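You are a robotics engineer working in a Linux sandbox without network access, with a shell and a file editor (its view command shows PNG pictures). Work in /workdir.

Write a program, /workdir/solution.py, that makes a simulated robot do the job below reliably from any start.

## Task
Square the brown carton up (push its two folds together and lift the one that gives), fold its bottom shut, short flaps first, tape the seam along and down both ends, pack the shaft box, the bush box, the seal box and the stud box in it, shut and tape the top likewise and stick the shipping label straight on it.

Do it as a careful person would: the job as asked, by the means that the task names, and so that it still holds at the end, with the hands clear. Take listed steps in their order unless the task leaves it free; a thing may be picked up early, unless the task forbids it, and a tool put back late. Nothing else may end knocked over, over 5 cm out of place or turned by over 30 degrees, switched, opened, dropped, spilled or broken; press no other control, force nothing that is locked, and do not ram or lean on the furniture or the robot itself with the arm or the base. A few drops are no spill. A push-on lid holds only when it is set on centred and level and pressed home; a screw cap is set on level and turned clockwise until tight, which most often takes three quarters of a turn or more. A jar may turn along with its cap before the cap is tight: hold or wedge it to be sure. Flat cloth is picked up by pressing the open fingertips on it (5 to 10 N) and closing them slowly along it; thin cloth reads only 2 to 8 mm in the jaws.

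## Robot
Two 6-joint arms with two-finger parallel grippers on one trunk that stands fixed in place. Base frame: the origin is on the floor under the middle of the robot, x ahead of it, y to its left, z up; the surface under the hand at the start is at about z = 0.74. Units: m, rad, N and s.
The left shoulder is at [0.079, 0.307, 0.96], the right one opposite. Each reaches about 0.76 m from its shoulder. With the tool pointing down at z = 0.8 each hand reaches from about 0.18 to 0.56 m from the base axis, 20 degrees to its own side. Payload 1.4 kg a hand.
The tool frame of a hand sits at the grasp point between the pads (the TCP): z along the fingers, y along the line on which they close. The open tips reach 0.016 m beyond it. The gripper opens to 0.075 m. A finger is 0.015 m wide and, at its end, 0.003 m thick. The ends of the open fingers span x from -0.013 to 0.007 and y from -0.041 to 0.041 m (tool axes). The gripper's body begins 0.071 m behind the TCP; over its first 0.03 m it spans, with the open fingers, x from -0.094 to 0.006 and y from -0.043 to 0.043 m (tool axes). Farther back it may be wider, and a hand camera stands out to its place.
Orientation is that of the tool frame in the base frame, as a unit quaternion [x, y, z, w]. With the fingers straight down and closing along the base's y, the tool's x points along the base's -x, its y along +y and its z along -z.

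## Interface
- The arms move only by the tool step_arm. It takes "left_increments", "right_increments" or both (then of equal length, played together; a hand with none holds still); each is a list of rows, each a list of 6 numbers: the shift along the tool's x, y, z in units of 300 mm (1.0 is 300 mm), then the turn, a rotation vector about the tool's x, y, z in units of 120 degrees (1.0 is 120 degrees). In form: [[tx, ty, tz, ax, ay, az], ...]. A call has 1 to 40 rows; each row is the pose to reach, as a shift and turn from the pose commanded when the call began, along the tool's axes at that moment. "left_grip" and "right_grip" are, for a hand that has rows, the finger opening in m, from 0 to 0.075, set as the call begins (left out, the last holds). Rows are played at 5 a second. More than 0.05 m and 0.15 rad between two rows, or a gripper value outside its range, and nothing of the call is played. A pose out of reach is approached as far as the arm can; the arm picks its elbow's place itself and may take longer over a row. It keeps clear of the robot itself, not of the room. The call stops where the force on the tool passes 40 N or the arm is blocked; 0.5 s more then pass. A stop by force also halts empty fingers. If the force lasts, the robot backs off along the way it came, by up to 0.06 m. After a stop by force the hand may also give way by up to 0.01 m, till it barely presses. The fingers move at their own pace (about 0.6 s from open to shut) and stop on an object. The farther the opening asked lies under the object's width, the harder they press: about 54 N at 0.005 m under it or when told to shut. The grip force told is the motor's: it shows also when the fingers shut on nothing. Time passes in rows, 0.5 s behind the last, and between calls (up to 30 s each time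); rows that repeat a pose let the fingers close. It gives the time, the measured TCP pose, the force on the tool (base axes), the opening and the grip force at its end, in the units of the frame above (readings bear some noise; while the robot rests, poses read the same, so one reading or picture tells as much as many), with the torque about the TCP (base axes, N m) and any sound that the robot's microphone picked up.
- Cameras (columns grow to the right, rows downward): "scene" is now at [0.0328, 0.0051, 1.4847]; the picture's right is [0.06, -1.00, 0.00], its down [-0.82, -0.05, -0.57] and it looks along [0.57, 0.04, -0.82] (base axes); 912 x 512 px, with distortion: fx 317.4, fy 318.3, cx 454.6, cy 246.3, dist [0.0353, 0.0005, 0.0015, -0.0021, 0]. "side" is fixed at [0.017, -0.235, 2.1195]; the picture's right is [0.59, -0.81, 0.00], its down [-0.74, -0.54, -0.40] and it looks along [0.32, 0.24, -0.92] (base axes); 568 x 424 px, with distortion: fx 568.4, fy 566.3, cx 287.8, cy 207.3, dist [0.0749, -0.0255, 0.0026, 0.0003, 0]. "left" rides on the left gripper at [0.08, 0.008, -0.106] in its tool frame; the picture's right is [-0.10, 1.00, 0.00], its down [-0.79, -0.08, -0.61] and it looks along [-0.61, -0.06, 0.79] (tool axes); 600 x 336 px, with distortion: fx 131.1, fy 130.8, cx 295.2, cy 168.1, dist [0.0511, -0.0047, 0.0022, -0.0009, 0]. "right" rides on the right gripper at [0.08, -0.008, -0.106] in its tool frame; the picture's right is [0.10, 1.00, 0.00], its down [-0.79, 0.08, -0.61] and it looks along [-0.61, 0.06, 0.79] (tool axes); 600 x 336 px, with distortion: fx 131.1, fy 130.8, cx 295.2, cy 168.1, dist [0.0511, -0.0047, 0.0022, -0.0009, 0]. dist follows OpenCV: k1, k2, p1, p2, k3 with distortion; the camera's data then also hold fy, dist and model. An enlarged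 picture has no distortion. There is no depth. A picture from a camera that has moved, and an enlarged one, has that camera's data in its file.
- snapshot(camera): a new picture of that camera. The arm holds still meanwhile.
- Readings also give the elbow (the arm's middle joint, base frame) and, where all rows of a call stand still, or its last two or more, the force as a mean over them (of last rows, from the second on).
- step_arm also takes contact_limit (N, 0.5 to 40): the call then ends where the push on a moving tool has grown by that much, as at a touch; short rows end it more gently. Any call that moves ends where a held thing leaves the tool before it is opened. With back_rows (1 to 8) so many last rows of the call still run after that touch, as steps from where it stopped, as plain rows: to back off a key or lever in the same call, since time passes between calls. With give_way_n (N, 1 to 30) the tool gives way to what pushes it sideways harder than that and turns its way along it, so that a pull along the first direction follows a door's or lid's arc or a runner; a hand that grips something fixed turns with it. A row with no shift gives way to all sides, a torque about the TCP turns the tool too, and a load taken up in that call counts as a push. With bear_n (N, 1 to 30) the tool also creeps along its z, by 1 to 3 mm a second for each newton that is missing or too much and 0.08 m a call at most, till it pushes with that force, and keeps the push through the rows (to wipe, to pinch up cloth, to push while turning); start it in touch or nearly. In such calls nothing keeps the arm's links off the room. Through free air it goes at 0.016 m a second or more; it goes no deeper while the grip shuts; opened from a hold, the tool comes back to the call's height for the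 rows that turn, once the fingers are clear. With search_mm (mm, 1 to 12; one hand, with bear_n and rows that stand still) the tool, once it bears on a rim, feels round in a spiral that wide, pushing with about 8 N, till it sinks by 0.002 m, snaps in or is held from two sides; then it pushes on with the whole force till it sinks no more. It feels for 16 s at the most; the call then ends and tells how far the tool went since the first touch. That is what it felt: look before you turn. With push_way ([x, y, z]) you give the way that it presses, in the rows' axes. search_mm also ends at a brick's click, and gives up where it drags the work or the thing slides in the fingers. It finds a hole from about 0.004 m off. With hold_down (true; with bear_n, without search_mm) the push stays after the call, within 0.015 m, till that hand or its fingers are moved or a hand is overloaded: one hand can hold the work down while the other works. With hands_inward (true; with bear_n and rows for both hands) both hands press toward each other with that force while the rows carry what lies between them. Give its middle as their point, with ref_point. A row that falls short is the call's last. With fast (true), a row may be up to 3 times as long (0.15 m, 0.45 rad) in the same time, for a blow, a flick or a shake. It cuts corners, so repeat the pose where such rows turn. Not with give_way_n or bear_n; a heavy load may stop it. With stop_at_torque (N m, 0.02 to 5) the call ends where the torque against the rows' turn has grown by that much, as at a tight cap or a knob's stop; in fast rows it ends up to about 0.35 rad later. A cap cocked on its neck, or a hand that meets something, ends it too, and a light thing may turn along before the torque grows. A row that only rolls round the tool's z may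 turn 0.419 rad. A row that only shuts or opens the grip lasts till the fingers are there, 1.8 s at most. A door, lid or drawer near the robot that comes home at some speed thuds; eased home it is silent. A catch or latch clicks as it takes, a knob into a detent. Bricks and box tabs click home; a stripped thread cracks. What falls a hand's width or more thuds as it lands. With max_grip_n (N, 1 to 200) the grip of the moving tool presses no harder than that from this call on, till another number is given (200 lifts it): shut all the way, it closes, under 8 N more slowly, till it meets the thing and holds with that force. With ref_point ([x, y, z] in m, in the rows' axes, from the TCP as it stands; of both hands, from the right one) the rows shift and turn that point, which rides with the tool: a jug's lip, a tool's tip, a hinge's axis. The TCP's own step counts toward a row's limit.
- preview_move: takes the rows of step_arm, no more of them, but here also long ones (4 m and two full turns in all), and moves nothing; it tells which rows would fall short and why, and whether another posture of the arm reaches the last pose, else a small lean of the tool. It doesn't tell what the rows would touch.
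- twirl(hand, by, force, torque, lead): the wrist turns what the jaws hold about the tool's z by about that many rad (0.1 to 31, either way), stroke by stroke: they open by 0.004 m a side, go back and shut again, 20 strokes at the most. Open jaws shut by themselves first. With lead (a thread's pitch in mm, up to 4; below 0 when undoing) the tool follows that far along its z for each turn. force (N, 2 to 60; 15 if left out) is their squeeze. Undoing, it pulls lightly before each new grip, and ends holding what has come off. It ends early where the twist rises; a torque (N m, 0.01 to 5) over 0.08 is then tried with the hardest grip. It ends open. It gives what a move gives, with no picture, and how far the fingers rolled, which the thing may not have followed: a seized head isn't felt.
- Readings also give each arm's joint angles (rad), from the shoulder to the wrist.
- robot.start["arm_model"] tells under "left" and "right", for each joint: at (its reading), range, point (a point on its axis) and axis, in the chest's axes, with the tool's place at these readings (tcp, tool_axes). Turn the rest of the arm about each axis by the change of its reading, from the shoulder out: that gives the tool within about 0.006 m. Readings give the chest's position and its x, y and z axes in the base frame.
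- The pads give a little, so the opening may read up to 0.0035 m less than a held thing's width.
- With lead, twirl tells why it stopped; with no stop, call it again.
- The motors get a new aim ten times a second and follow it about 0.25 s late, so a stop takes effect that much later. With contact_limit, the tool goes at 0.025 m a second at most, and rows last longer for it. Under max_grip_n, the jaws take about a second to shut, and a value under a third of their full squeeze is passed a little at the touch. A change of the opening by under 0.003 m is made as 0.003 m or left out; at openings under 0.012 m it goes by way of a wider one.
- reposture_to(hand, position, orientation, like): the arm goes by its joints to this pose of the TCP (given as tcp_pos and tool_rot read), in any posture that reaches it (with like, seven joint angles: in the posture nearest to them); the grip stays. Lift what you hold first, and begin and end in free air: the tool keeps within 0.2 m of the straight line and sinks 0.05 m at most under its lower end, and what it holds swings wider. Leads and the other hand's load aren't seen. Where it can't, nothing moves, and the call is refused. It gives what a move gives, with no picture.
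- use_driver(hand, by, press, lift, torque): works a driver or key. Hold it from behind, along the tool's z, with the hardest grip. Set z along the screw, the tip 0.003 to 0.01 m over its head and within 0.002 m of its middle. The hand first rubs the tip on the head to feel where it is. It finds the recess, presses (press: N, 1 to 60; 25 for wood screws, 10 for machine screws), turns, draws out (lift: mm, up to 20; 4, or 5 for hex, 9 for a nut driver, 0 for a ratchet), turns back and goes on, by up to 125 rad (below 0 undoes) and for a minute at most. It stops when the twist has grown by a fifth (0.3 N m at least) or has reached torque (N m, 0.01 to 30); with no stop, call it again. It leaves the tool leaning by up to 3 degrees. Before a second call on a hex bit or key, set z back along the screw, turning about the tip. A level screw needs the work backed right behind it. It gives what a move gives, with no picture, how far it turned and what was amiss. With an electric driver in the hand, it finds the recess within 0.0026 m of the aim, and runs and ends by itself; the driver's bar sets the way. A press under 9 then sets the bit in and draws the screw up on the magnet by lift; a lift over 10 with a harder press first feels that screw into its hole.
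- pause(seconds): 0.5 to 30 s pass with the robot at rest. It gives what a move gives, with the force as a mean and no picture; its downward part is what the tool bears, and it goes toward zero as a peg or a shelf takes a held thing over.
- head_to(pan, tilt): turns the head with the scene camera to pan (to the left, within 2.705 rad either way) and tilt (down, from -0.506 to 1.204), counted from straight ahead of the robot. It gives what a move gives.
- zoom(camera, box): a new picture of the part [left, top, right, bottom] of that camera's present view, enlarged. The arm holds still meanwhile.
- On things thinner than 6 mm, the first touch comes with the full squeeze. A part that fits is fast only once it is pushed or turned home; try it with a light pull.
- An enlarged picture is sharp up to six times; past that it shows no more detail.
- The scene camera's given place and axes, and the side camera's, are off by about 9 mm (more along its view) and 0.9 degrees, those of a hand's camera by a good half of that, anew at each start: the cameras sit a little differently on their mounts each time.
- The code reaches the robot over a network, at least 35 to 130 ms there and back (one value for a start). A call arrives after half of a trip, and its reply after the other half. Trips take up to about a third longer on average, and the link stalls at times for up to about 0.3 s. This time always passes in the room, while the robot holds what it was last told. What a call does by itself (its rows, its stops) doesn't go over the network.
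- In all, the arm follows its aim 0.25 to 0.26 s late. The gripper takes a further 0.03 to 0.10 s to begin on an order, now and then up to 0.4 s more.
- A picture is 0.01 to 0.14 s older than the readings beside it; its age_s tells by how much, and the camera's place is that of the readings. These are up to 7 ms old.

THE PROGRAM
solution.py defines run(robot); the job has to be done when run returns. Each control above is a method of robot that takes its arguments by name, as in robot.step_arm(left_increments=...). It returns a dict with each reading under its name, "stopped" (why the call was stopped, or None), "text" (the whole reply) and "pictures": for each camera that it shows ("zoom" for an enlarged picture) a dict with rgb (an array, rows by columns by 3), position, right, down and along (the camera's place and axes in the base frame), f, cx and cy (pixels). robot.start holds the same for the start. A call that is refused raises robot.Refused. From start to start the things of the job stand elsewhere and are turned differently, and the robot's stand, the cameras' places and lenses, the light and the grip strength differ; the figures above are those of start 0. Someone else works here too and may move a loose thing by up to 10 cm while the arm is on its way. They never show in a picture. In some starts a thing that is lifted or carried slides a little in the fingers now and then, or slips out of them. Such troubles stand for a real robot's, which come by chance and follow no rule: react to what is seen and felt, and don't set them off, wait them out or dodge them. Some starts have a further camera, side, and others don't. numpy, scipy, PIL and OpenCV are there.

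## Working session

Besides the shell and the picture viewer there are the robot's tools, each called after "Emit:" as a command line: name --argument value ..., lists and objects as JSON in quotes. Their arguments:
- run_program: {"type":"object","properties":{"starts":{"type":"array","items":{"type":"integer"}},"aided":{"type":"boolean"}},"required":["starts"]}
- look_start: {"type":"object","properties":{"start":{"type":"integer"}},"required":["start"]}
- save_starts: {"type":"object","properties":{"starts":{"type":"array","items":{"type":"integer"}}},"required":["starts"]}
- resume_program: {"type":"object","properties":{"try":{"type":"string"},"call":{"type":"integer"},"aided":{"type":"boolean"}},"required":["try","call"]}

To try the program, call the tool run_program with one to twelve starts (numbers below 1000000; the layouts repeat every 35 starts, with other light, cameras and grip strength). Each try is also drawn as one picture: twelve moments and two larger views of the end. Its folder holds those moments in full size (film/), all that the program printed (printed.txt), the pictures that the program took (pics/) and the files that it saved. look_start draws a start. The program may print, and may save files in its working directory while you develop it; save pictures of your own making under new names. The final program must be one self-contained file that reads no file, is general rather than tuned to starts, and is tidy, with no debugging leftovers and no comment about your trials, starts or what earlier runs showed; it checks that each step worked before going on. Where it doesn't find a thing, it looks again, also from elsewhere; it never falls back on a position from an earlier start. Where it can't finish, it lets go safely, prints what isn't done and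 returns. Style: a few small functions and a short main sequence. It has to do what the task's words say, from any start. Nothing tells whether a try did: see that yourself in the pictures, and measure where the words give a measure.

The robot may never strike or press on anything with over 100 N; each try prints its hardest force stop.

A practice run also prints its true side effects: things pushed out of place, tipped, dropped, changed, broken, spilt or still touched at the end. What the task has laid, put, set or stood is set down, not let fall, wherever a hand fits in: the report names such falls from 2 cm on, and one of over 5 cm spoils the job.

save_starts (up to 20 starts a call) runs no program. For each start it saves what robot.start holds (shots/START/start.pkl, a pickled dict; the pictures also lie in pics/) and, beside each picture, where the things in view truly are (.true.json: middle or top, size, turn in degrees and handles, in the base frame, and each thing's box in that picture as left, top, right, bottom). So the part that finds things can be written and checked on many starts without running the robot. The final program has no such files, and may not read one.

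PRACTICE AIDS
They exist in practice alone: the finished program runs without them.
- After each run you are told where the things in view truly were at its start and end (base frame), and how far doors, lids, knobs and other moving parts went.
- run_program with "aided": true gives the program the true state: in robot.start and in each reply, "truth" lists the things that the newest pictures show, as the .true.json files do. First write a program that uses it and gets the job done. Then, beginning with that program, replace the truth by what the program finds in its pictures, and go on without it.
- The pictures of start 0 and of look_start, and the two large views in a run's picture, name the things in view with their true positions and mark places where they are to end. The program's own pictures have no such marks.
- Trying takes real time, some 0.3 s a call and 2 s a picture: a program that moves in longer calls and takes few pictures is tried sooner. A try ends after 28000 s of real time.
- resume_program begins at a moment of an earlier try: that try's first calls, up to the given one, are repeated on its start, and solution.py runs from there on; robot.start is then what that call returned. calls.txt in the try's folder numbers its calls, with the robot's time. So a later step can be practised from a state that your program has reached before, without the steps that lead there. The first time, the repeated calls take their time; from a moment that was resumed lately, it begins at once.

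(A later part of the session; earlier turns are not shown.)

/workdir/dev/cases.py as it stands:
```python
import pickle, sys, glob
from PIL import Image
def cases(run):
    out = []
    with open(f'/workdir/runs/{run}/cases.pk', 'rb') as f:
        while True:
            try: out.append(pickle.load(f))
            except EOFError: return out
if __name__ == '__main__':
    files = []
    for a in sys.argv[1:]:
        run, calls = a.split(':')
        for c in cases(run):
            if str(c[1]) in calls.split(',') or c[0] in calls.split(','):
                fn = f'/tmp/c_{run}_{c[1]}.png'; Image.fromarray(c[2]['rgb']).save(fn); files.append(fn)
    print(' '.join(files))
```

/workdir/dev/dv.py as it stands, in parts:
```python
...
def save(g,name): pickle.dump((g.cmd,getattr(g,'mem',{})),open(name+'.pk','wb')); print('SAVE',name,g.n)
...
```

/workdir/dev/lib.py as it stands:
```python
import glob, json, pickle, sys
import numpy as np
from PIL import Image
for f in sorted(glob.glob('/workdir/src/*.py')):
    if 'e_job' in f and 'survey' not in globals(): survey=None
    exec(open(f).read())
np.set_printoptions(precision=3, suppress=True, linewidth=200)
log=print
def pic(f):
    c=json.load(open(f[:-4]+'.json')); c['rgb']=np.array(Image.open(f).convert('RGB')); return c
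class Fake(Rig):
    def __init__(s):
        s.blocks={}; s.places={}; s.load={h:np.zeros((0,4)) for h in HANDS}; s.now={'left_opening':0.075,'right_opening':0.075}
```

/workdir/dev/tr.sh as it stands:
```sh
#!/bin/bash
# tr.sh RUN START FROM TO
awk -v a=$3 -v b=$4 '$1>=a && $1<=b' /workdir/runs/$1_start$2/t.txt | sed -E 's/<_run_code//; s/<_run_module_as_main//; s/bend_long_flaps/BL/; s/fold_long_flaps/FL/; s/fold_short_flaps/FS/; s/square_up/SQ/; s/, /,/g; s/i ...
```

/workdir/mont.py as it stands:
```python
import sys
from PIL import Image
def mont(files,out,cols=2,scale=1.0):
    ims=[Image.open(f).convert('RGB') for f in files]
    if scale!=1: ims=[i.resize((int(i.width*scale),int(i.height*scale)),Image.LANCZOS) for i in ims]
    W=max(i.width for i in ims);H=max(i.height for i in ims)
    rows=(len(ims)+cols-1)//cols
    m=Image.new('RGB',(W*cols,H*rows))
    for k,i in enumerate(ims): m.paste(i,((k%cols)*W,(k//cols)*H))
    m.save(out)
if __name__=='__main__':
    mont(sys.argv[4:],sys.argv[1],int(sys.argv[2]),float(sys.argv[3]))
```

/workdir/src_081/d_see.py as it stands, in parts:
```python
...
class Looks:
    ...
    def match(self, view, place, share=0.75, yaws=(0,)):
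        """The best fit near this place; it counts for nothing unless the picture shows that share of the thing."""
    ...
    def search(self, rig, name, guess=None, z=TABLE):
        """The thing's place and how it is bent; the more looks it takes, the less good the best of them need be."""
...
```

View /workdir/v/a.png

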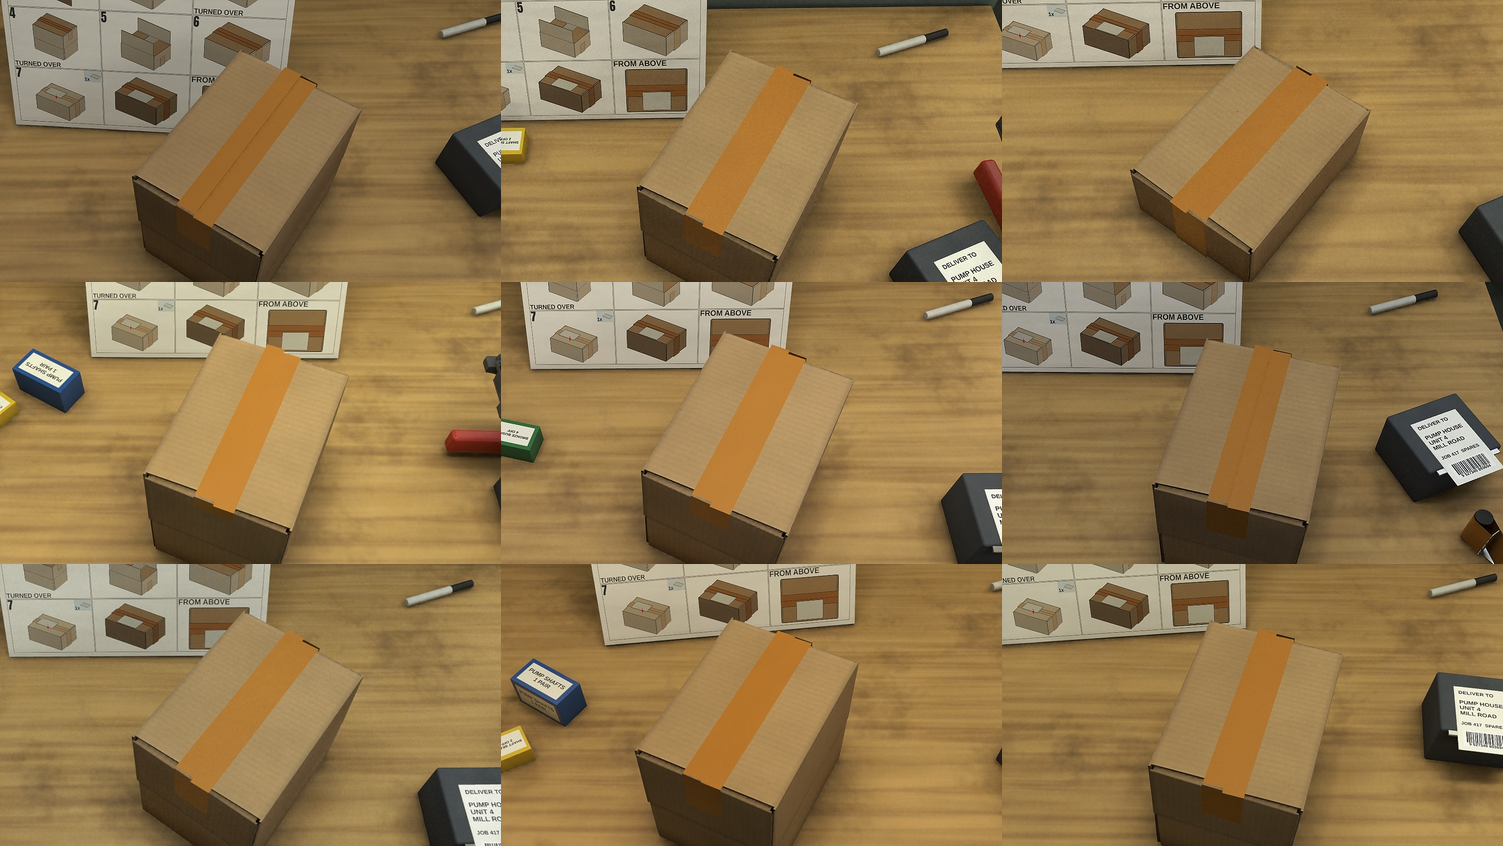

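```bash
cd /workdir; python3 - <<'E'
import sys,re; sys.path.insert(0,'dev')
from cases import cases
from PIL import Image
from mont import mont
files=[]
for s in (42,44,39,48,61,41):
    T=[l.split() for l in open(f'runs/081_start{s}/t.txt') if 'roll<' in l]
    n=[int(t[0]) for t in T if 'tape_left_end' in t[2]]
    k=[int(t[0]) for t in T if 'touch' in t[2] and int(t[0])>n[0]][0]
    cs=[c for c in cases(f'081_start{s}') if c[0]=='snap' and c[1]>=k-3][:2]
    print(s,k,[c[1] for c in cs],[t[3] for t in T if k-2<=int(t[0])<=k+5])
    for c in cs:
        fn=f'/tmp/c_{s}_{c[1]}.png'; Image.fromarray(c[2]['rgb']).save(fn); files.append(fn)
mont(files,'v/a.png',3,0.55)
E
```

```text
42 311 [308, 312] ['C[446,', 'C[446,', 'C[462,', 'C[462,', 'C[462,', 'C[462,']
44 343 [342, 346] ['C[425,', 'C[447,', 'C[447,', 'C[447,', 'C[447,', 'C[447,']
39 324 [322, 326] ['C[438,', 'C[448,', 'C[448,', 'C[448,', 'C[448,', 'C[448,']
48 314 [312, 316] ['C[475,', 'C[483,', 'C[483,', 'C[483,', 'C[483,', 'C[488,']
61 308 [305, 309] ['C[479,', 'C[479,', 'C[491,', 'C[491,', 'C[491,', 'C[491,']
41 332 [330, 334] ['C[419,', 'C[432,', 'C[433,', 'C[433,', 'C[433,', 'C[433,']
```

View /workdir/v/a.png

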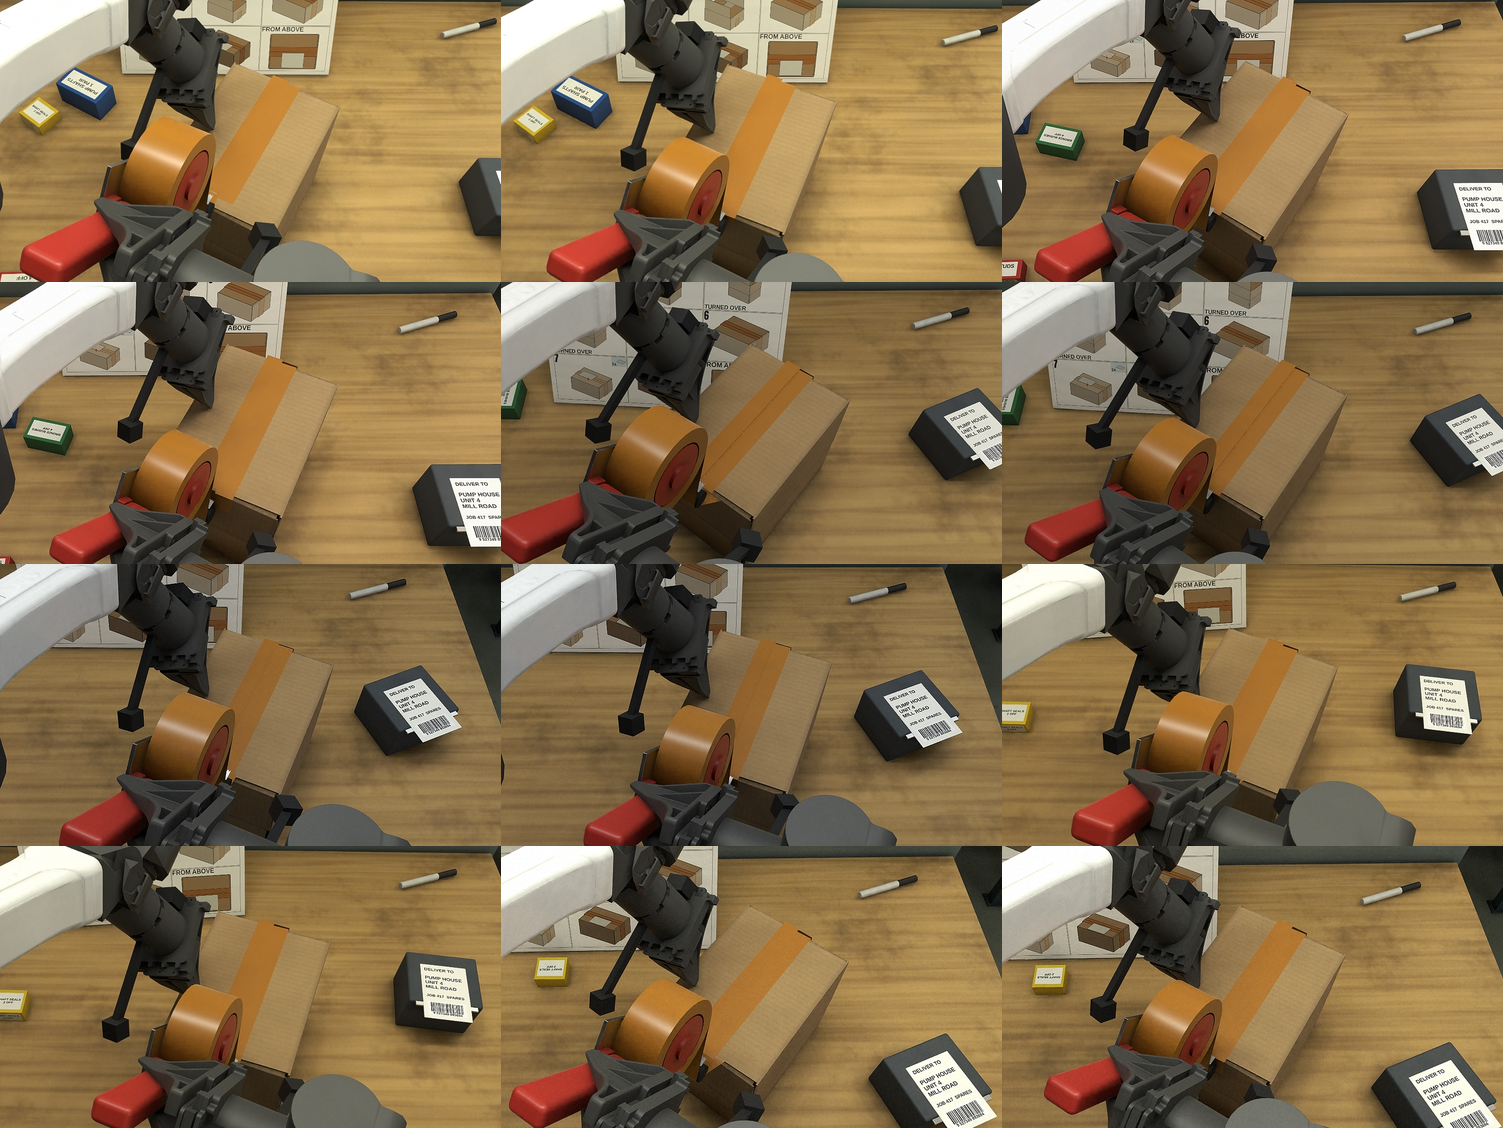

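```bash
cd /workdir; cat > dev/tapes.py <<'E'
import re,sys,glob,os,math
for d in sorted(glob.glob(f'runs/{sys.argv[1]}_start*')):
    if not os.path.exists(d+'/o.txt'): continue
    L=open(d+'/o.txt').read().split('\n'); T=[l for l in open(d+'/t.txt') if ' insist<roll<' in l or ' roll<' in l]
    out=[];k=0;yaw=0
    for l in L:
        m=re.match(r'(held|carton \w+ ajar) \(\S+ \S+ (\S+)\).* off \[\s*\S+\s+\S+\s+\S+\s+(\S+?)\s*\]',l)
        if m:
            yaw=float(m[2])+float(m[3])
            if m[1]=='held': out.append(f'<{m[3]}>')
        if l.startswith('   roller') and 'off' not in l: out.append('['+l.split()[1]+']'); continue
        if not l.startswith('roll'): continue
        m=re.match(r'roll \((.*?), (.*?), (-?\d+)\) \((.*?)\) true \[(.*?)\] read.*box \[(.*?)\]',l)
        h=T[k] if k<len(T) else ''; k+=1
        if not m: continue
        t=list(map(int,m[5].split(',')));b=list(map(int,m[6].split(',')))
        y=re.search(r'C\[.*?\]/(-?\d+)',h); dy=math.radians((float(y[1])-yaw+90)%180-90) if y else 0
        a=round(t[0]-b[0]+(t[1]-b[1])*math.sin(dy))
        if m[1]=='-0.16': out.append('\n   ')
        if m[4]!='0, 0' or 'rip' in h or 'snap' in h: out.append(f"{a}/{t[2] if m[4][0]!='0' else t[1]-b[1]}"+'r'*h.count('rip')+'S'*h.count('snap')+(f'^{math.degrees(dy):.0f}' if abs(dy)>0.05 else ''))
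        elif out[-1][0]!='|': out.append(f'|{a}')
    if out: print(d[5:],' '.join(out))
E
python3 dev/tapes.py 081
```

```text
081_start39 <1.9> 
    |22 [0.68] |7 0/-76 -1/-76 1/-45r 1/-17r 5/-133r |5 [0.64] |2 -8/-94r -1/-103r [0.73] 0/-97r 1/-57r -1/-25r <1.4> [0.72] 1/-1rr [0.75] 0/35r [0.0] 1/65r 2/74 1/74 [0.63] 0/100r 4/152r |3 3/-16r^4 13/-21^4 12/-43r^4 12/-45^4 10/-70^4 24/-46S^4 |11
081_start40 <1.3> 
    |-2 [0.64] |1 -4/-62 -2/-62 -2/-35r -3/-9r 5/-134r |5 [0.66] |0 -11/-92 1/-105r [0.69] 4/-99 2/-64r 0/-32r <2.3> [0.77] 0/13r [0.72] 0/42rr [0.2] -3/74r -4/82r -5/84 [0.6] -6/106r |-3 -6/-14r 8/-18 9/-40r 8/-41r 5/-69 16/-46S |4 <-0.4> 
    |-13 [0.75] |-3 -12/-65r -11/-65 -13/-36rS -13/-10r -4/-128r |-4 [0.77] |-8 -18/-88 -3/-103r [0.79] 3/-101 -1/-56rr -2/-26r <-0.7> [0.77] -2/16r [0.77] -2/45rr [0.0] -6/77r -4/88r -4/88 [0.39] -2/110r |-4 -9/-19r -4/-24r 1/-42r -1/-46 -4/-72rS 11/-46S |0
081_start41 <1.3> 
    |1 [0.64] |6 -5/-55r -3/-55 -2/-34r -2/-6r |4 [0.67] |1 -7/-88r 4/-99r [0.68] 10/-97r 11/-63r 10/-33r <1.2> [0.67] 13/0r [0.63] 12/20r [0.35] 8/48r 7/57 4/69r [0.63] 4/106r |-5 6/-25r^5 17/-27^5 16/-51r^5 15/-53^5 13/-74^5 14/-77^5 26/-43^6 5/-86^6 5/-86^6 28/-40^7 0/-91S^7 2/-92^7 32/-37^7 |17 <-0.9> 
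    |-9 [0.73] |-3 -11/-57r -12/-57 -10/-32rS -11/-5r -8/-127r [0.75] |-6 -22/-86 1/-106r [0.73] 7/-94r 6/-59r 9/-29r <-1.1> [0.69] 6/-5r [0.71] 3/18r [0.02] 1/49r 5/64r 1/73 [0.72] 6/113r 6/113 |-6 1/-29r 8/-35 13/-52r 9/-54rS 9/-73 11/-74 18/-41 |5 -9/158S
081_start42 <1.4> 
    |-7 [0.58] |-11 -19/-70 -14/-71 -15/-46 -11/-20 |-9 [0.61] |-12 -14/-99 -13/-101 [0.65] 2/-91r 3/-58r 4/-24r <1.1> [0.73] 6/19r [0.74] 4/50rr [0.18] 3/80r 3/85r 5/84 [0.62] 8/96 8/96 |20 11/-16r^3 19/-19^3 24/-40^3 22/-41^3 19/-67^3 35/-48S^5 |27
081_start44 <1.1> 
    |8 [0.69] |7 -2/-73 0/-73 -1/-40r 1/-14r |10 [0.75] |2 -4/-95r 3/-104r [0.72] 9/-97r 5/-60r 4/-30r <1.1> [0.78] 4/3rr [0.77] 9/32r [0.18] 5/59r 5/67r 4/67 [0.56] 6/92r 7/141r |7 14/-20r^8 23/-27r^8 26/-43^8 26/-67^8 41/-49S^8 |25 <-1.2> 
    |36 [0.29] |35 37/-63^4
081_start48 <0.8> 
    |-1 [0.78] |3 -6/-71 -4/-72 0/-40r -4/-12r 5/-133r |4 [0.81] |-2 -5/-94r 0/-105r [0.79] 3/-94r -2/-53r -1/-24r <1.4> [0.81] -4/17r [0.82] -4/48r [0.23] -7/79r -6/88r -5/87 [0.6] -5/104r |-5 -9/-12r 4/-21 9/-35r 6/-39 3/-68r^4 28/-51S^8 |18
081_start53 <1.5> 
    |0 [0.66] |-3 -5/-61 -2/-62 -6/-38r -2/-12r 6/-130r |4 [0.67] |0 -11/-88 6/-104r [0.76] 9/-92r 4/-54r 4/-23r <1.> [0.77] 4/14r [0.75] -1/43r [0.0] -3/70r -4/81 -4/82 [0.74] -2/103r |-3 3/-17r 2/-18 4/-42r 1/-46 1/-69 18/-43S |17
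081_start56 <1.4> 
    |2 [0.77] |7 -5/-70 -7/-72 -3/-44r -3/-16r |7 [0.78] |-2 -4/-98r 3/-103r [0.82] 4/-88r 3/-53r 2/-21r <1.4> [0.8] 1/13r [0.79] 0/43r [0.14] -3/75r -4/82r -3/83 [0.09] -3/104r |4 -3/-16r 1/-20 6/-38r 3/-41r 2/-69 20/-48S |9
081_start61 <1.> 
    |-1 [0.5] |-1 -11/-73 -7/-76 -8/-52r -8/-23r -4/-133r |-4 [0.45] |-6 -6/-98r -6/-98 [0.58] -8/-82 -6/-47r -7/-15r <0.9> [0.61] -6/19r [0.63] 2/37r [0.41] 5/68r 5/78 4/78 [0.57] 3/102r |-2 5/-19r^4 11/-23^4 16/-42r^4 15/-44^4 12/-70^4 25/-44S^6 |14
```

```bash
cd /workdir; grep "^== 1[345]" runs/081_start40/o.txt runs/081_start39/o.txt runs/081_start41/o.txt; dev/tr.sh 081 40 530 646 190 | sed -E 's/(bbf|bw|fbf|lbf|rbf|lw|rw)=[0-9]+ ?//g'
```

```text
runs/081_start40/o.txt:== 13 folding the short top flaps: call 530 t 836 cpu 59 real 3849
runs/081_start40/o.txt:== 14 folding the long top flaps: call 580 t 925 cpu 64 real 4314
runs/081_start40/o.txt:== 15 taping the top: call 646 t 1007 cpu 69 real 4699
runs/081_start39/o.txt:== 13 folding the short top flaps: call 489 t 770 cpu 56 real 3588
runs/081_start39/o.txt:== 14 folding the long top flaps: call 560 t 920 cpu 63 real 4394
runs/081_start39/o.txt:== 15 taping the top: call 566 t 933 cpu 65 real 4438
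runs/081_start41/o.txt:== 13 folding the short top flaps: call 570 t 887 cpu 64 real 4040
runs/081_start41/o.txt:== 14 folding the long top flaps: call 610 t 971 cpu 67 real 4461
runs/081_start41/o.txt:== 15 taping the top: call 656 t 1036 cpu 71 real 4733
533 842 travel<FS C[464,54,792]/12/0 L[0,168,162]F[0,0,1]o0
535 847 travel<FS C[462,53,792]/12/0 R[23,-168,165]F[0,0,0]o0
536 848 track<FS C[462,53,792]/12/0 L[2,144,165]F[0,0,0]o0 R[23,-143,163]F[0,0,1]o0
537 849 track<bend<FS C[462,53,792]/12/0 L[2,130,167]F[0,0,0]o0 R[24,-129,167]F[0,0,1]o0
539 850 track<bend<FS C[462,53,792]/12/0 ltf=5 rtf=5 L[1,119,164]F[0,-1,0]o0 R[24,-120,164]F[0,1,1]o0
540 851 track<bend<FS C[462,53,792]/12/0 ltf=16 rtf=14 L[4,105,166]F[0,-4,-2]o0 R[30,-107,170]F[0,4,-1]o0
541 852 track<bend<FS C[462,53,792]/12/0 ltf=32 rtf=31 L[2,87,156]F[0,-4,-2]o0 R[26,-87,160]F[0,4,-2]o0
543 853 track<bend<FS C[462,53,792]/12/0 ltf=45 rtf=46 L[2,73,146]F[0,-4,-2]o0 R[26,-72,148]F[0,4,-3]o0
544 854 track<bend<FS C[462,53,792]/12/0 ltf=58 rtf=61 L[2,64,135]F[0,-5,-3]o0 R[26,-62,136]F[0,5,-4]o0
545 855 track<bend<FS C[462,53,792]/12/0 ltf=75 rtf=79 L[0,52,119]F[0,-4,-3]o0 R[23,-49,119]F[-1,3,-4]o0
547 856 track<bend<FS C[462,53,792]/12/0 ltf=88 rtf=92 L[0,48,103]F[0,-2,-3]o0 R[23,-46,104]F[0,2,-4]o0
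548 857 track<bend<FS C[462,53,792]/12/0 ltf=101 rtf=99 L[0,50,87]F[0,-1,-4]o0 R[23,-47,95]F[0,1,-4]o0
549 858 track<bend<FS C[462,53,792]/12/0 ltf=115 rtf=101 L[2,55,70]F[0,1,-3]o0 R[23,-48,91]F[-1,0,-3]o0
551 859 track<bend<FS C[462,53,792]/12/0 ltf=132 rtf=101 L[1,70,54]F[0,2,-3]o0 R[24,-50,92]F[-1,-1,-3]o0
552 860 track<bend<FS C[462,53,792]/12/0 ltf=149 rtf=101 L[-3,83,39]F[0,2,-1]o0 R[24,-51,92]F[-1,-2,-2]o0
553 861 track<bend<FS C[462,53,792]/12/0 ltf=157 rtf=101 L[1,93,37]F[0,2,0]o0 R[24,-52,91]F[-1,-2,-1]o0
555 892 FS C[462,53,792]/12/0 ltf=158 rtf=101 L[1,94,37]F[0,2,0]o0 R[23,-52,92]F[-1,-2,-2]o0
556 895 leave<FS C[461,53,792]/12/0 ltf=97 rtf=102 L[2,142,184]F[0,0,1]o0
557 902 travel<FS C[461,53,792]/12/0 ltf=97 rtf=102 L[-110,31,174]F[1,-1,-1]o0
558 903 track<bend<FS C[461,53,792]/12/0 ltf=97 rtf=102 L[-91,34,169]F[1,-1,-1]o0
560 904 track<bend<FS C[461,53,792]/12/0 btf=5 ltf=97 rtf=102 L[-76,30,168]F[2,-1,-1]o0
561 905 track<bend<FS C[461,54,792]/12/0 btf=14 ltf=97 rtf=102 L[-65,28,165]F[4,-1,-3]o0
562 906 track<bend<FS C[465,55,792]/10/0 btf=27 ltf=97 rtf=102 L[-50,26,159]F[5,-1,-4]o0 seal[501,75,758]/103/4 stud[436,49,775]/100/27
564 907 track<bend<FS C[465,55,792]/10/0 btf=42 ltf=97 rtf=102 L[-35,26,149]F[5,-1,-5]o0 shaf[516,-5,773]/-86/90 bush[450,-27,764]/-81/0
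565 908 track<bend<FS C[481,55,792]/2/0 btf=45 ltf=97 rtf=101 L[-33,27,146]F[5,-2,-8]o0 shaf[523,-11,773]/-94/90 bush[455,-25,764]/-88/0 seal[519,70,758]/95/4 stud
566 909 track<bend<FS C[481,55,792]/2/0 btf=45 ltf=97 rtf=101 L[-35,25,146]F[5,-3,-11]o0
568 910 track<bend<FS C[481,55,792]/2/0 btf=45 ltf=97 rtf=101 L[-36,24,145]F[4,-4,-11]o0
569 910 track<bend<FS C[481,55,792]/2/0 btf=45 ltf=97 rtf=101 L[-36,24,145]F[3,-4,-11]o0
570 911 track<bend<FS C[481,55,792]/2/0 btf=45 ltf=97 rtf=101 L[-38,22,143]F[3,-3,-11]o0
572 912 track<bend<FS C[481,55,792]/2/0 btf=45 ltf=97 rtf=101 L[-39,21,142]F[2,-3,-10]o0
573 913 track<bend<FS C[481,55,792]/2/0 btf=45 ltf=97 rtf=101 L[-41,21,140]F[2,-2,-10]o0
574 914 track<bend<FS C[481,55,792]/2/0 btf=45 ltf=97 rtf=101 L[-41,22,139]F[2,-2,-10]o0
576 917 leave<FS C[482,55,792]/2/0 btf=46 ltf=97 rtf=89 R[24,-134,183]F[0,0,1]o0
577 918 FS C[482,55,792]/2/0 btf=24 ltf=97 rtf=88 L[-116,15,182]F[-1,1,1]o0
579 925 travel<retire<sightings C[481,55,792]/2/0 btf=24 ltf=97 rtf=88 L[-257,588,245]F[0,0,0]o0
581 930 travel<retire<FL C[481,55,792]/2/0  R[-305,-676,242]F[0,0,1]o0
584 937 travel<swing_to<FL C[483,55,792]/3/0 btf=24 ltf=97 rtf=88 L[86,43,210]F[0,0,-1]o70
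585 938 track<swing_to<FL C[483,55,792]/3/0 btf=24 ltf=97 rtf=88 L[86,43,193]F[0,0,0]o70
586 939 track<swing_to<FL C[483,55,792]/3/0 btf=24 ltf=97 rtf=88 L[86,42,172]F[0,-1,-1]o70
587 941 grip<swing_to<FL C[483,55,792]/3/0 btf=24 ftf=3 ltf=97 rtf=88 L[86,43,170]F[0,-1,-1]o3
588 942 track<swing_to<FL C[494,54,792]/15/0 btf=24 ftf=5 ltf=97 rtf=88 L[85,45,167]F[-1,1,0]o3 shaf[547,-3,773]/-82/90 bush[483,-30,764]/-76/0 seal[526,76,758]/10
589 943 track<swing_to<FL C[489,58,792]/28/0 btf=24 ftf=3 ltf=97 rtf=88 L[87,43,165]F[-1,1,0]o3 shaf[553,16,773]/-68/90 bush[498,-26,764]/-63/0 seal[515,87,758]/12
590 945 track<swing_to<FL C[490,61,792]/41/0 btf=24 ltf=97 rtf=88 L[88,42,163]F[0,0,0]o3 shaf[561,33,773]/-56/90 bush[516,-20,764]/-50/0 seal[508,94,758]/133/4 stu
591 946 track<swing_to<FL C[485,51,792]/52/0 btf=24 ltf=97 rtf=88 L[92,41,162]F[2,0,1]o3 shaf[561,38,773]/-44/90 bush[527,-22,764]/-39/0 seal[496,88,759]/145/4 stu
592 948 track<swing_to<FL C[493,50,792]/65/0 btf=24 ltf=96 rtf=88 L[94,39,161]F[3,2,3]o3 shaf[570,55,773]/-31/90 bush[551,-11,764]/-25/0 seal[495,89,758]/158/4 stu
593 948 track<swing_to<FL C[496,57,793]/67/0 btf=24 ltf=96 rtf=88 L[92,38,161]F[3,2,4]o3 shaf[573,64,773]/-29/90 bush[556,-3,764]/-24/0 seal[498,95,759]/160/4 stud
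594 950 grip<swing_to<FL C[495,55,792]/67/0 btf=24 ltf=96 rtf=88 L[112,31,174]F[0,3,3]o50
595 951 shift<swing_to<FL C[495,55,792]/67/0 btf=24 ltf=96 rtf=88 L[111,32,191]F[0,2,1]o50
596 952 track<swing_to<FL C[495,55,792]/67/0 btf=24 ltf=96 rtf=88 L[99,36,216]F[0,1,1]o50
597 953 track<swing_to<FL C[495,55,792]/67/0 btf=24 ltf=96 rtf=88 L[96,35,217]F[0,1,1]o50
599 955 travel<swing_to<FL C[496,56,792]/67/0 btf=24 ltf=96 rtf=88 L[86,48,205]F[0,-1,-1]o70
600 956 track<swing_to<FL C[496,56,792]/67/0 btf=24 ltf=96 rtf=88 L[85,47,192]F[0,-1,-1]o70
601 957 track<swing_to<FL C[496,56,792]/67/0 btf=24 ltf=96 rtf=88 L[86,47,164]F[0,-1,-1]o70
602 958 grip<swing_to<FL C[496,56,792]/67/0 btf=24 ltf=96 rtf=88 L[87,47,164]F[0,-1,-1]o3
603 959 track<swing_to<FL C[496,56,792]/67/0 btf=24 ltf=96 rtf=88 L[88,47,164]F[0,-2,-2]o3
604 960 track<swing_to<FL C[498,56,793]/67/0 btf=24 ltf=96 rtf=88 L[87,47,165]F[0,-4,-3]o3 stud[485,26,776]/157/27
605 961 track<swing_to<FL C[502,55,792]/67/0 btf=24 ltf=96 rtf=88 L[89,48,164]F[1,-4,-3]o3 shaf[578,61,773]/-29/90 bush[561,-6,764]/-24/0 seal[503,93,758]/160/4 st
606 962 track<swing_to<FL C[503,54,793]/67/0 btf=24 ltf=96 rtf=88 L[90,47,164]F[1,-4,-3]o3 shaf[580,61,773]/-30/90 bush[563,-6,764]/-24/0 seal[505,93,759]/159/4 st
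607 962 track<swing_to<FL C[504,54,793]/66/0 btf=24 ltf=96 rtf=88 L[92,48,164]F[1,-5,-3]o3
608 963 track<swing_to<FL C[505,55,792]/66/0 btf=24 ltf=96 rtf=88 L[91,47,164]F[2,-5,-4]o3 shaf[582,61,773]/-30/90 seal[507,93,758]/159/4
609 965 grip<swing_to<FL C[505,55,792]/66/0 btf=24 ltf=96 rtf=88 L[97,40,167]F[1,-1,-1]o50
610 966 shift<swing_to<FL C[505,55,792]/66/0 btf=24 ltf=96 rtf=88 L[95,41,183]F[0,1,1]o50
611 967 track<swing_to<FL C[505,53,792]/67/0 btf=24 ltf=96 rtf=88 L[96,47,213]F[0,1,1]o50
612 968 track<swing_to<FL C[505,53,792]/67/0 btf=24 ltf=96 rtf=88 L[95,46,217]F[0,2,1]o50
614 974 travel<BL<FL C[505,53,792]/67/0 btf=24 ltf=96 rtf=88 R[-90,0,178]F[0,0,0]o40
615 977 travel<BL<FL C[505,53,792]/67/0 btf=24 ltf=96 rtf=88 L[117,-1,174]F[0,0,0]o0
616 978 track<BL<FL C[505,53,792]/67/0 btf=24 ltf=96 rtf=88 R[-73,1,171]F[1,0,-1]o40
617 979 track<bend<BL C[505,53,792]/67/0 btf=24 ltf=96 rtf=88 R[-65,-3,172]F[1,0,-1]o40
619 980 track<bend<BL C[505,53,792]/67/0 btf=33 ltf=96 rtf=88 R[-51,2,159]F[3,0,-2]o40
620 981 track<bend<BL C[505,53,792]/67/0 btf=45 ltf=96 rtf=89 R[-40,2,150]F[5,-1,-5]o40
621 982 track<bend<BL C[505,53,792]/67/0 btf=60 ltf=96 rtf=89 R[-30,2,137]F[4,-1,-6]o40
623 983 track<bend<BL C[505,53,792]/67/0 btf=78 ltf=96 rtf=89 R[-23,1,120]F[3,-1,-6]o40
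624 984 track<bend<BL C[505,55,792]/66/0 btf=90 ltf=96 rtf=90 R[-23,1,108]F[2,-1,-6]o40
625 985 BL<FL C[505,55,792]/66/0 btf=90 ltf=96 rtf=90 R[-25,1,106]F[0,0,-11]o40
626 986 track<BL<FL C[505,55,792]/66/0 btf=90 ltf=96 rtf=90 L[96,0,167]F[0,0,1]o0
627 987 track<bend<BL C[505,55,792]/66/0 btf=90 ltf=96 rtf=90 L[93,-1,173]F[0,0,0]o0 R[-24,0,106]F[1,0,-12]o40
629 988 track<bend<BL C[505,55,792]/66/0 btf=90 ftf=9 ltf=96 rtf=90 L[79,-2,169]F[-3,0,0]o0 R[-23,2,107]F[4,-1,-12]o40
630 989 track<bend<BL C[505,55,792]/66/0 btf=90 ftf=23 ltf=96 rtf=90 L[62,1,164]F[-6,0,-1]o0 R[-22,2,107]F[6,-1,-13]o40
631 990 track<bend<BL C[505,55,792]/66/0 btf=90 ftf=36 ltf=96 rtf=90 L[47,2,155]F[-6,-1,-2]o0 R[-23,2,106]F[6,-1,-13]o40
633 991 track<bend<BL C[505,55,792]/66/0 btf=90 ftf=39 ltf=96 rtf=90 L[45,2,153]F[-8,-3,-6]o0 R[-23,2,107]F[5,-2,-13]o40
634 992 track<bend<BL C[505,55,792]/66/0 btf=90 ftf=39 ltf=96 rtf=90 L[44,2,153]F[-11,-7,-13]o0 R[-23,2,106]F[5,-2,-14]o40
635 992 track<bend<BL C[505,55,792]/66/0 btf=90 ftf=43 ltf=96 rtf=90 L[41,1,150]F[-10,-6,-13]o0 R[-23,1,105]F[6,-2,-14]o40
637 993 track<bend<BL C[505,55,792]/66/0 btf=90 ftf=46 ltf=96 rtf=90 L[39,1,149]F[-9,-7,-14]o0 R[-23,2,104]F[6,-2,-14]o40
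638 994 track<bend<BL C[505,55,792]/66/0 btf=90 ftf=56 ltf=96 rtf=90 L[29,2,142]F[-7,-6,-13]o0 R[-25,2,99]F[5,-2,-13]o40
639 996 track<bend<BL C[505,55,792]/66/0 btf=88 ftf=59 ltf=96 rtf=90 L[24,-2,142]F[-6,-7,-16]o0 R[-22,1,111]F[8,-3,-17]o40   stopped in row 3 (right hand): the arm
641 997 track<bend<BL C[505,54,792]/67/0 btf=90 ftf=90 ltf=96 rtf=90 L[17,2,104]F[-2,-1,-5]o0 R[-23,-1,105]F[5,-2,-14]o39
642 998 track<bend<BL C[505,54,792]/67/0 btf=90 ftf=90 ltf=96 rtf=90 L[17,2,104]F[-1,-1,-4]o0 R[-22,0,105]F[5,-2,-14]o39
643 1000 BL<FL C[505,54,792]/67/0 btf=90 ftf=90 ltf=96 rtf=90 L[18,3,102]F[0,0,-9]o0
644 1004 BL<FL C[505,54,792]/67/0 btf=90 ftf=90 ltf=96 rtf=90 L[18,2,102]F[0,0,-9]o0 R[-22,0,105]F[5,-2,-14]o40
645 1007 BL<FL C[505,53,792]/67/0 btf=53 ftf=53 ltf=96 rtf=89 L[82,2,181]F[1,0,2]o0 R[-90,2,172]F[-4,1,5]o40
```

```bash
cd /workdir; for r in 080_start52 080_start53 079* 077*; do for d in runs/$r; do echo $d $(grep "^==" $d/o.txt | tail -1); done; done; nproc; cat dev/dry.py; cat dev/all.sh; cat build.py
```

```text
runs/080_start52 == 2 end: call 59 t 76 real 274
runs/080_start53 == 2 end: call 59 t 73 real 268
runs/079_start34
runs/077_start19 == 1 end: call 23 t 46 real 126
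runs/077_start2 == 1 end: call 23 t 42 real 117
runs/077_start3 == 1 end: call 23 t 44 real 119
2
"""dry.py [noise] layouts... : runs the job on an ideal robot and reports reach and clearance."""
import sys, time, traceback, inspect
exec(open('/workdir/dev/lib.py').read())
exec('def true_tube' + open('/workdir/dev/aid.py').read().split('def true_tube')[1].split('def true_pose')[0])
def true_pose(x): return flat(*x['centre'][:2], x['yaw'], x['foot_top_z'][0])
def show(T): return f'({T[0,3]:.2f},{T[1,3]:.2f},{yaw_of(T):.0f})'
LAY = pickle.load(open('/workdir/dev/layouts.pk', 'rb'))
class Robot:
    def __init__(s, start):
        s.start = start; s.T = {h: pose(start[h + '_tcp_pos'], Rotation.from_quat(start[h + '_tool_rot']).as_matrix()) for h in HANDS}
        s.open = {h: 0.075 for h in HANDS}; s.t = 0; s.width = 0; s.worst = {}; s.cpu = time.process_time()
    def reply(s):
        r = {'stopped': None, 'time': s.t}
        for h in HANDS: r.update({h + '_tcp_pos': s.T[h][:3, 3], h + '_tool_rot': Rotation.from_matrix(s.T[h][:3, :3]).as_quat(), h + '_opening': s.open[h]})
        return r
    def flag(s, what, v):
        who = [f.function for f in inspect.stack(0)[2:9] if f.function not in ('call', 'play', 'move', 'step_arm', 'track', 'shift', '<lambda>', 'grip', 'wrapped')][:2]
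        k = (what, '<'.join(who)); s.worst[k] = min(v, s.worst.get(k, 9))
    def step_arm(s, **a):
        rows = {}
        for h in HANDS:
            if h + '_grip' in a: s.open[h] = max(a[h + '_grip'], s.width if a[h + '_grip'] == 0 else 0)
            if h + '_increments' not in a: continue
            inc = np.array(a[h + '_increments']); P = [s.T[h] @ pose(r[:3] * 0.3, Rotation.from_rotvec(r[3:] * np.radians(120)).as_matrix()) for r in inc]
            if any(d > 0.05 or g > 0.15 for d, g in map(gap, [s.T[h]] + P, P)): s.flag('STEP', -1)
            rows[h] = P; s.T[h] = P[-1]; n = len(P)
        balls = {}
        for h in HANDS:
            q = np.array([joints(h, T) for T in rows.get(h, [s.T[h]])]); balls[h] = arm_balls(h, q, s.rig.riding(h, s.open[h]))
            if h not in rows: continue
            m = np.minimum(q - LOW, HIGH - q).min(0)
            if m.min() < -0.03: s.flag(f'{h[0]} joint{m.argmin() + 1}', m.min())
            for name, bl in [('body', BODY)] + list(s.rig.blocks.items()):
                if name in ('carton', 'table') or name == s.target: continue
                c = clearance(balls[h], bl).min()
                if c < (-0.006 if name == 'body' else -0.002): s.flag(f'{h[0]} {name}', c)
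        c = min(clearance(balls['left'][min(i, len(balls['left']) - 1)][None], [], balls['right'][min(i, len(balls['right']) - 1)])[0] for i in range(0, n, 2))
        if c < 0.005: s.flag('arms', c)
        s.t += n / 5 + 0.6; return s.reply()
    def pause(s, seconds): s.t += seconds; return s.reply()
    def head_to(s, **a): s.t += 1; return s.reply()
def jitter(T, d, a): return pose(T[:3, 3] + NOISE * np.r_[RNG.uniform(-d, d, 2), 0], turn(Z, NOISE * RNG.uniform(-a, a)) @ T[:3, :3])
def find(rig, name): return note(rig, name, rig.places[name])
def has_moved(rig, hand, name): return False
def find_carton(rig, shape): rig.flaps = find_flaps(rig, None, shape.split()[0]); return note(rig, 'carton', rig.places['carton'], shape)
def find_held_carton(rig, end): return find_carton(rig, end + ' shut')
def is_packed(*a): return True
def taped_share(*a): return 1
def find_laid_label(rig, P): return P
def find_tube(rig): return note_tube(rig, rig.places['carton'], rig.shear)
def true_shear(rig): return rig.shear
def find_roller(rig, guess): return None
def find_packed(*a): pass
def find_flaps(rig, C, end): return dict(rig.__dict__.setdefault('bent', {}).get(end, dict(left=0, right=0, far=0, near=0)))
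def _bent(rig, on, spans, *a):
    who = inspect.stack(0)[2]; end = who.frame.f_locals['end']; a = find_flaps(rig, None, end)
    a.update(dict(far=50, near=50) if 'long' in who.function else dict(near=40) if on.__name__ == 'trap' else dict(left=90, right=90)); rig.bent[end] = a
def turn_report(*a): pass
def tape_shot(*a): pass
def flaps(*a): pass
def truth(*a): pass
Rig.anchor = lambda s, h: s.adrift.discard(h)
Rig.allows = lambda *a: True
def span(rig): rig.sp = getattr(rig, 'sp', 0.1) - 0.002; return rig.sp
def roller_report(*a): return ''
def find_label(rig): return rig.places['label']
def find_held_label(rig, P): return P
def wrap_fn(name, before=None, after=None):
    f = globals()[name]
    def wrapped(rig, *a, **k):
        if before: before(rig, *a)
        r = f(rig, *a, **k)
        if after: after(rig, *a)
        return r
    globals()[name] = wrapped
def _p(rig, hand, name, grasp, width, *a): rig.robot.width = width; rig.robot.target = name; rig.robot.count[name] = rig.robot.count.get(name, 0) + 1
wrap_fn('pick', _p, lambda rig, *a: setattr(rig.robot, 'width', 0))
wrap_fn('tape_left_end', lambda rig, *a: setattr(Rig, 'heard', property(lambda s: 'snap', lambda s, v: None)))
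def _d(rig, start, goal, *a):
    rig.robot.count['drag'] = rig.robot.count.get('drag', 0) + 1; rig.places['carton'] = jitter(goal, 0.015, 3)
wrap_fn('drag', None, _d)
wrap_fn('turn_over', None, lambda rig, *a: rig.places.update(carton=jitter(rig.places['carton'], 0.008, 3)))
wrap_fn('bend', None, _bent)
Stroke.touch = lambda s, *a: s.roll(*a)
wrap_fn('crack_open', None, lambda rig, *a: setattr(rig, 'shear', 45))
wrap_fn('lift_fold', None, lambda rig, C, angles: setattr(rig, 'shear', min(90, angles[-1])))
wrap_fn('fold_short_flaps', None, lambda rig, *a: rig.places.update(carton=jitter(rig.places['carton'], 0.015, 3)))
if 'slide_box' in globals():
    def _s(rig, name, place, *a): os.environ.get('V') and print(' slide', name, show(rig.places[name]), show(place)); rig.robot.count['slide'] = rig.robot.count.get('slide', 0) + 1; note(rig, name, jitter(place, 0.01, 8))
    wrap_fn('slide_box', lambda rig, name, *a: setattr(rig.robot, 'target', name), _s)
wrap_fn('swing_poses_', None) if 0 else 0
wrap_fn('swing_to', lambda rig, *a: rig.robot.count.update(swing=rig.robot.count.get('swing', 0) + 1))
wrap_fn('take_label', lambda rig, *a: setattr(rig.robot, 'target', 'feeder'))
def setup(s):
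    start = pickle.load(open(f'/workdir/shots/{s}/start.pkl', 'rb')); robot = Robot(start); rig = robot.rig = Rig(robot); robot.target = None; robot.count = {}
    t = {k.replace('brown carton ', ''): v for k, v in LAY[s].items()}
    fs = glob.glob(f'/workdir/runs/064_start{s}/data.pk')
    if fs: T, d = pickle.load(open(fs[0], 'rb')); t.update({k.replace('brown carton ', ''): v for k, v in T.items()})
    near, right, left, foot, a, b = TABLES2[s]
    if s not in (0, 1, 2, 3, 4, 5, 7, 8, 10, 12, 13, 14, 19, 21, 23, 24, 25, 26, 34): right = left - 1.29; a, b = TABLES[s][4:] if s in TABLES else (-0.22, 0.22)
    rig.table = block(pose(), [near, right, -2], [near + 0.7, left, 0]); rig.blocks['table'] = [block(pose(), [near - 0.02, right, 0.6], [1.2, left, TABLE])]
    rig.blocks['leaflet'] = [block(pose([foot - 0.005, 0, TABLE], turn(Y, 12)), [0, a - 0.01, 0], [0.12, b + 0.01, 0.29])]
    lb = t['shipping label']; rig.places['label'] = flat(*lb['centre'][:2], lb['yaw'] + 90, 0.815); note(rig, 'feeder', flat(*lb['centre'][:2], lb['yaw'] + 90) @ pose([0.026, 0, 0]))
    f = true_tube(t); note_tube(rig, flat(*f['c'][:2], np.degrees(np.arctan2(-f['l'][0], f['l'][1]))) @ pose([0, 0.087, 0]), 0)
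    rig.places['gun home'] = note(rig, 'gun', true_pose(t['red tape gun']) if 'red tape gun' in t else flat(lb['centre'][0] + 0.05, lb['centre'][1] + 0.17, 0))
    for b in BOXES: note(rig, b, true_pose(t[b]))
    rig.retire(); rig.shear = 0
    return rig
TABLES, TABLES2 = (pickle.load(open(f'/workdir/dev/tables{k}.pk', 'rb')) for k in ('', '2'))
import os
log = lambda *a: (a[0] == 'no way' or a[0] == 'left in the way' and a[1]) and print(*a)
if os.environ.get('NOLEAD'): STIFFNESS = STIFFNESS * 1000
if __name__ == '__main__':
    NOISE = float(sys.argv[1]); last = int(sys.argv[2])
    for s in map(int, sys.argv[3:]) if sys.argv[3:] else range(35):
        RNG = np.random.default_rng(s); t0 = time.process_time(); rig = setup(s); err = ''
        for i, (name, step) in list(enumerate(STEPS))[1:last + 1]:
            rig.robot.target = None
            try: step(rig)
            except Trouble as e: err = f'FAIL {i} {e} @' + '<'.join(f.name for f in traceback.extract_tb(e.__traceback__)[::-1][:4] if f.name != 'wrapped'); break
        R = rig.robot
        print(s, f't {R.t:.0f} cpu {time.process_time() - t0:.0f}', {k[:4]: v for k, v in R.count.items()}, *(show(rig.places[k]) for k in ('squaring', 'station', 'bench', 'bottom taping') if k in rig.places), err,
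              '; '.join(f'{k[0]} {v:.3f} {k[1]}' for k, v in R.worst.items()), flush=True)
#!/bin/bash
# all.sh noise last
cd /workdir; export OMP_NUM_THREADS=1 OPENBLAS_NUM_THREADS=1
python3 dev/dry.py $1 $2 $(seq 0 2 34) > /tmp/d1.txt 2>&1 &
python3 dev/dry.py $1 $2 $(seq 1 2 33) > /tmp/d2.txt 2>&1; wait; cat /tmp/d1.txt /tmp/d2.txt | sort -n | sed "s/[{}']//g; s/<<lambda>//g; s/<<module>//g" | cut -c1-260
"""build.py final | [aid] [RUN FIRST] [to LAST] [+file]"""
import sys, glob, pickle, re
a = sys.argv[1:]
parts = sorted(glob.glob('/workdir/src/*.py'))
text = lambda fs: ''.join(open(f).read() for f in fs)
if a == ['final']:
    s = re.sub(r'^ *log\(.*\n', '', text(parts), flags=re.M)
else:
    extra = [x[1:] for x in a if x[0] == '+']; a = [x for x in a if x[0] != '+']
    aid = 'aid' in a; a = [x for x in a if x != 'aid']; last = 99
    if 'to' in a: last = int(a[a.index('to') + 1]); a = a[:a.index('to')]
    run = (a[0] if '_' in a[0] else glob.glob(f'/workdir/runs/{int(a[0]):03d}_*')[0].split('/')[-1]) if a else None; first = int(a[1]) if a else 0
    k = next(i for i, f in enumerate(parts) if 'e_job' in f)
    s = text(parts[:k] + ['/workdir/dev/aid.py'] * aid + parts[k:] + ['/workdir/dev/debug.py'] + extra) + f'FROM, FIRST, LAST = {run!r}, {first}, min({last}, len(STEPS) - 1)\n'
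    if run: print(run, 'call', pickle.loads(pickle.load(open(f'/workdir/runs/{run}/steps.pk', 'rb'))[first])['n'])
open('/workdir/solution.py', 'w').write(s); compile(s, 'solution.py', 'exec')grep: runs/079_start34/o.txt: No such file or directory
```

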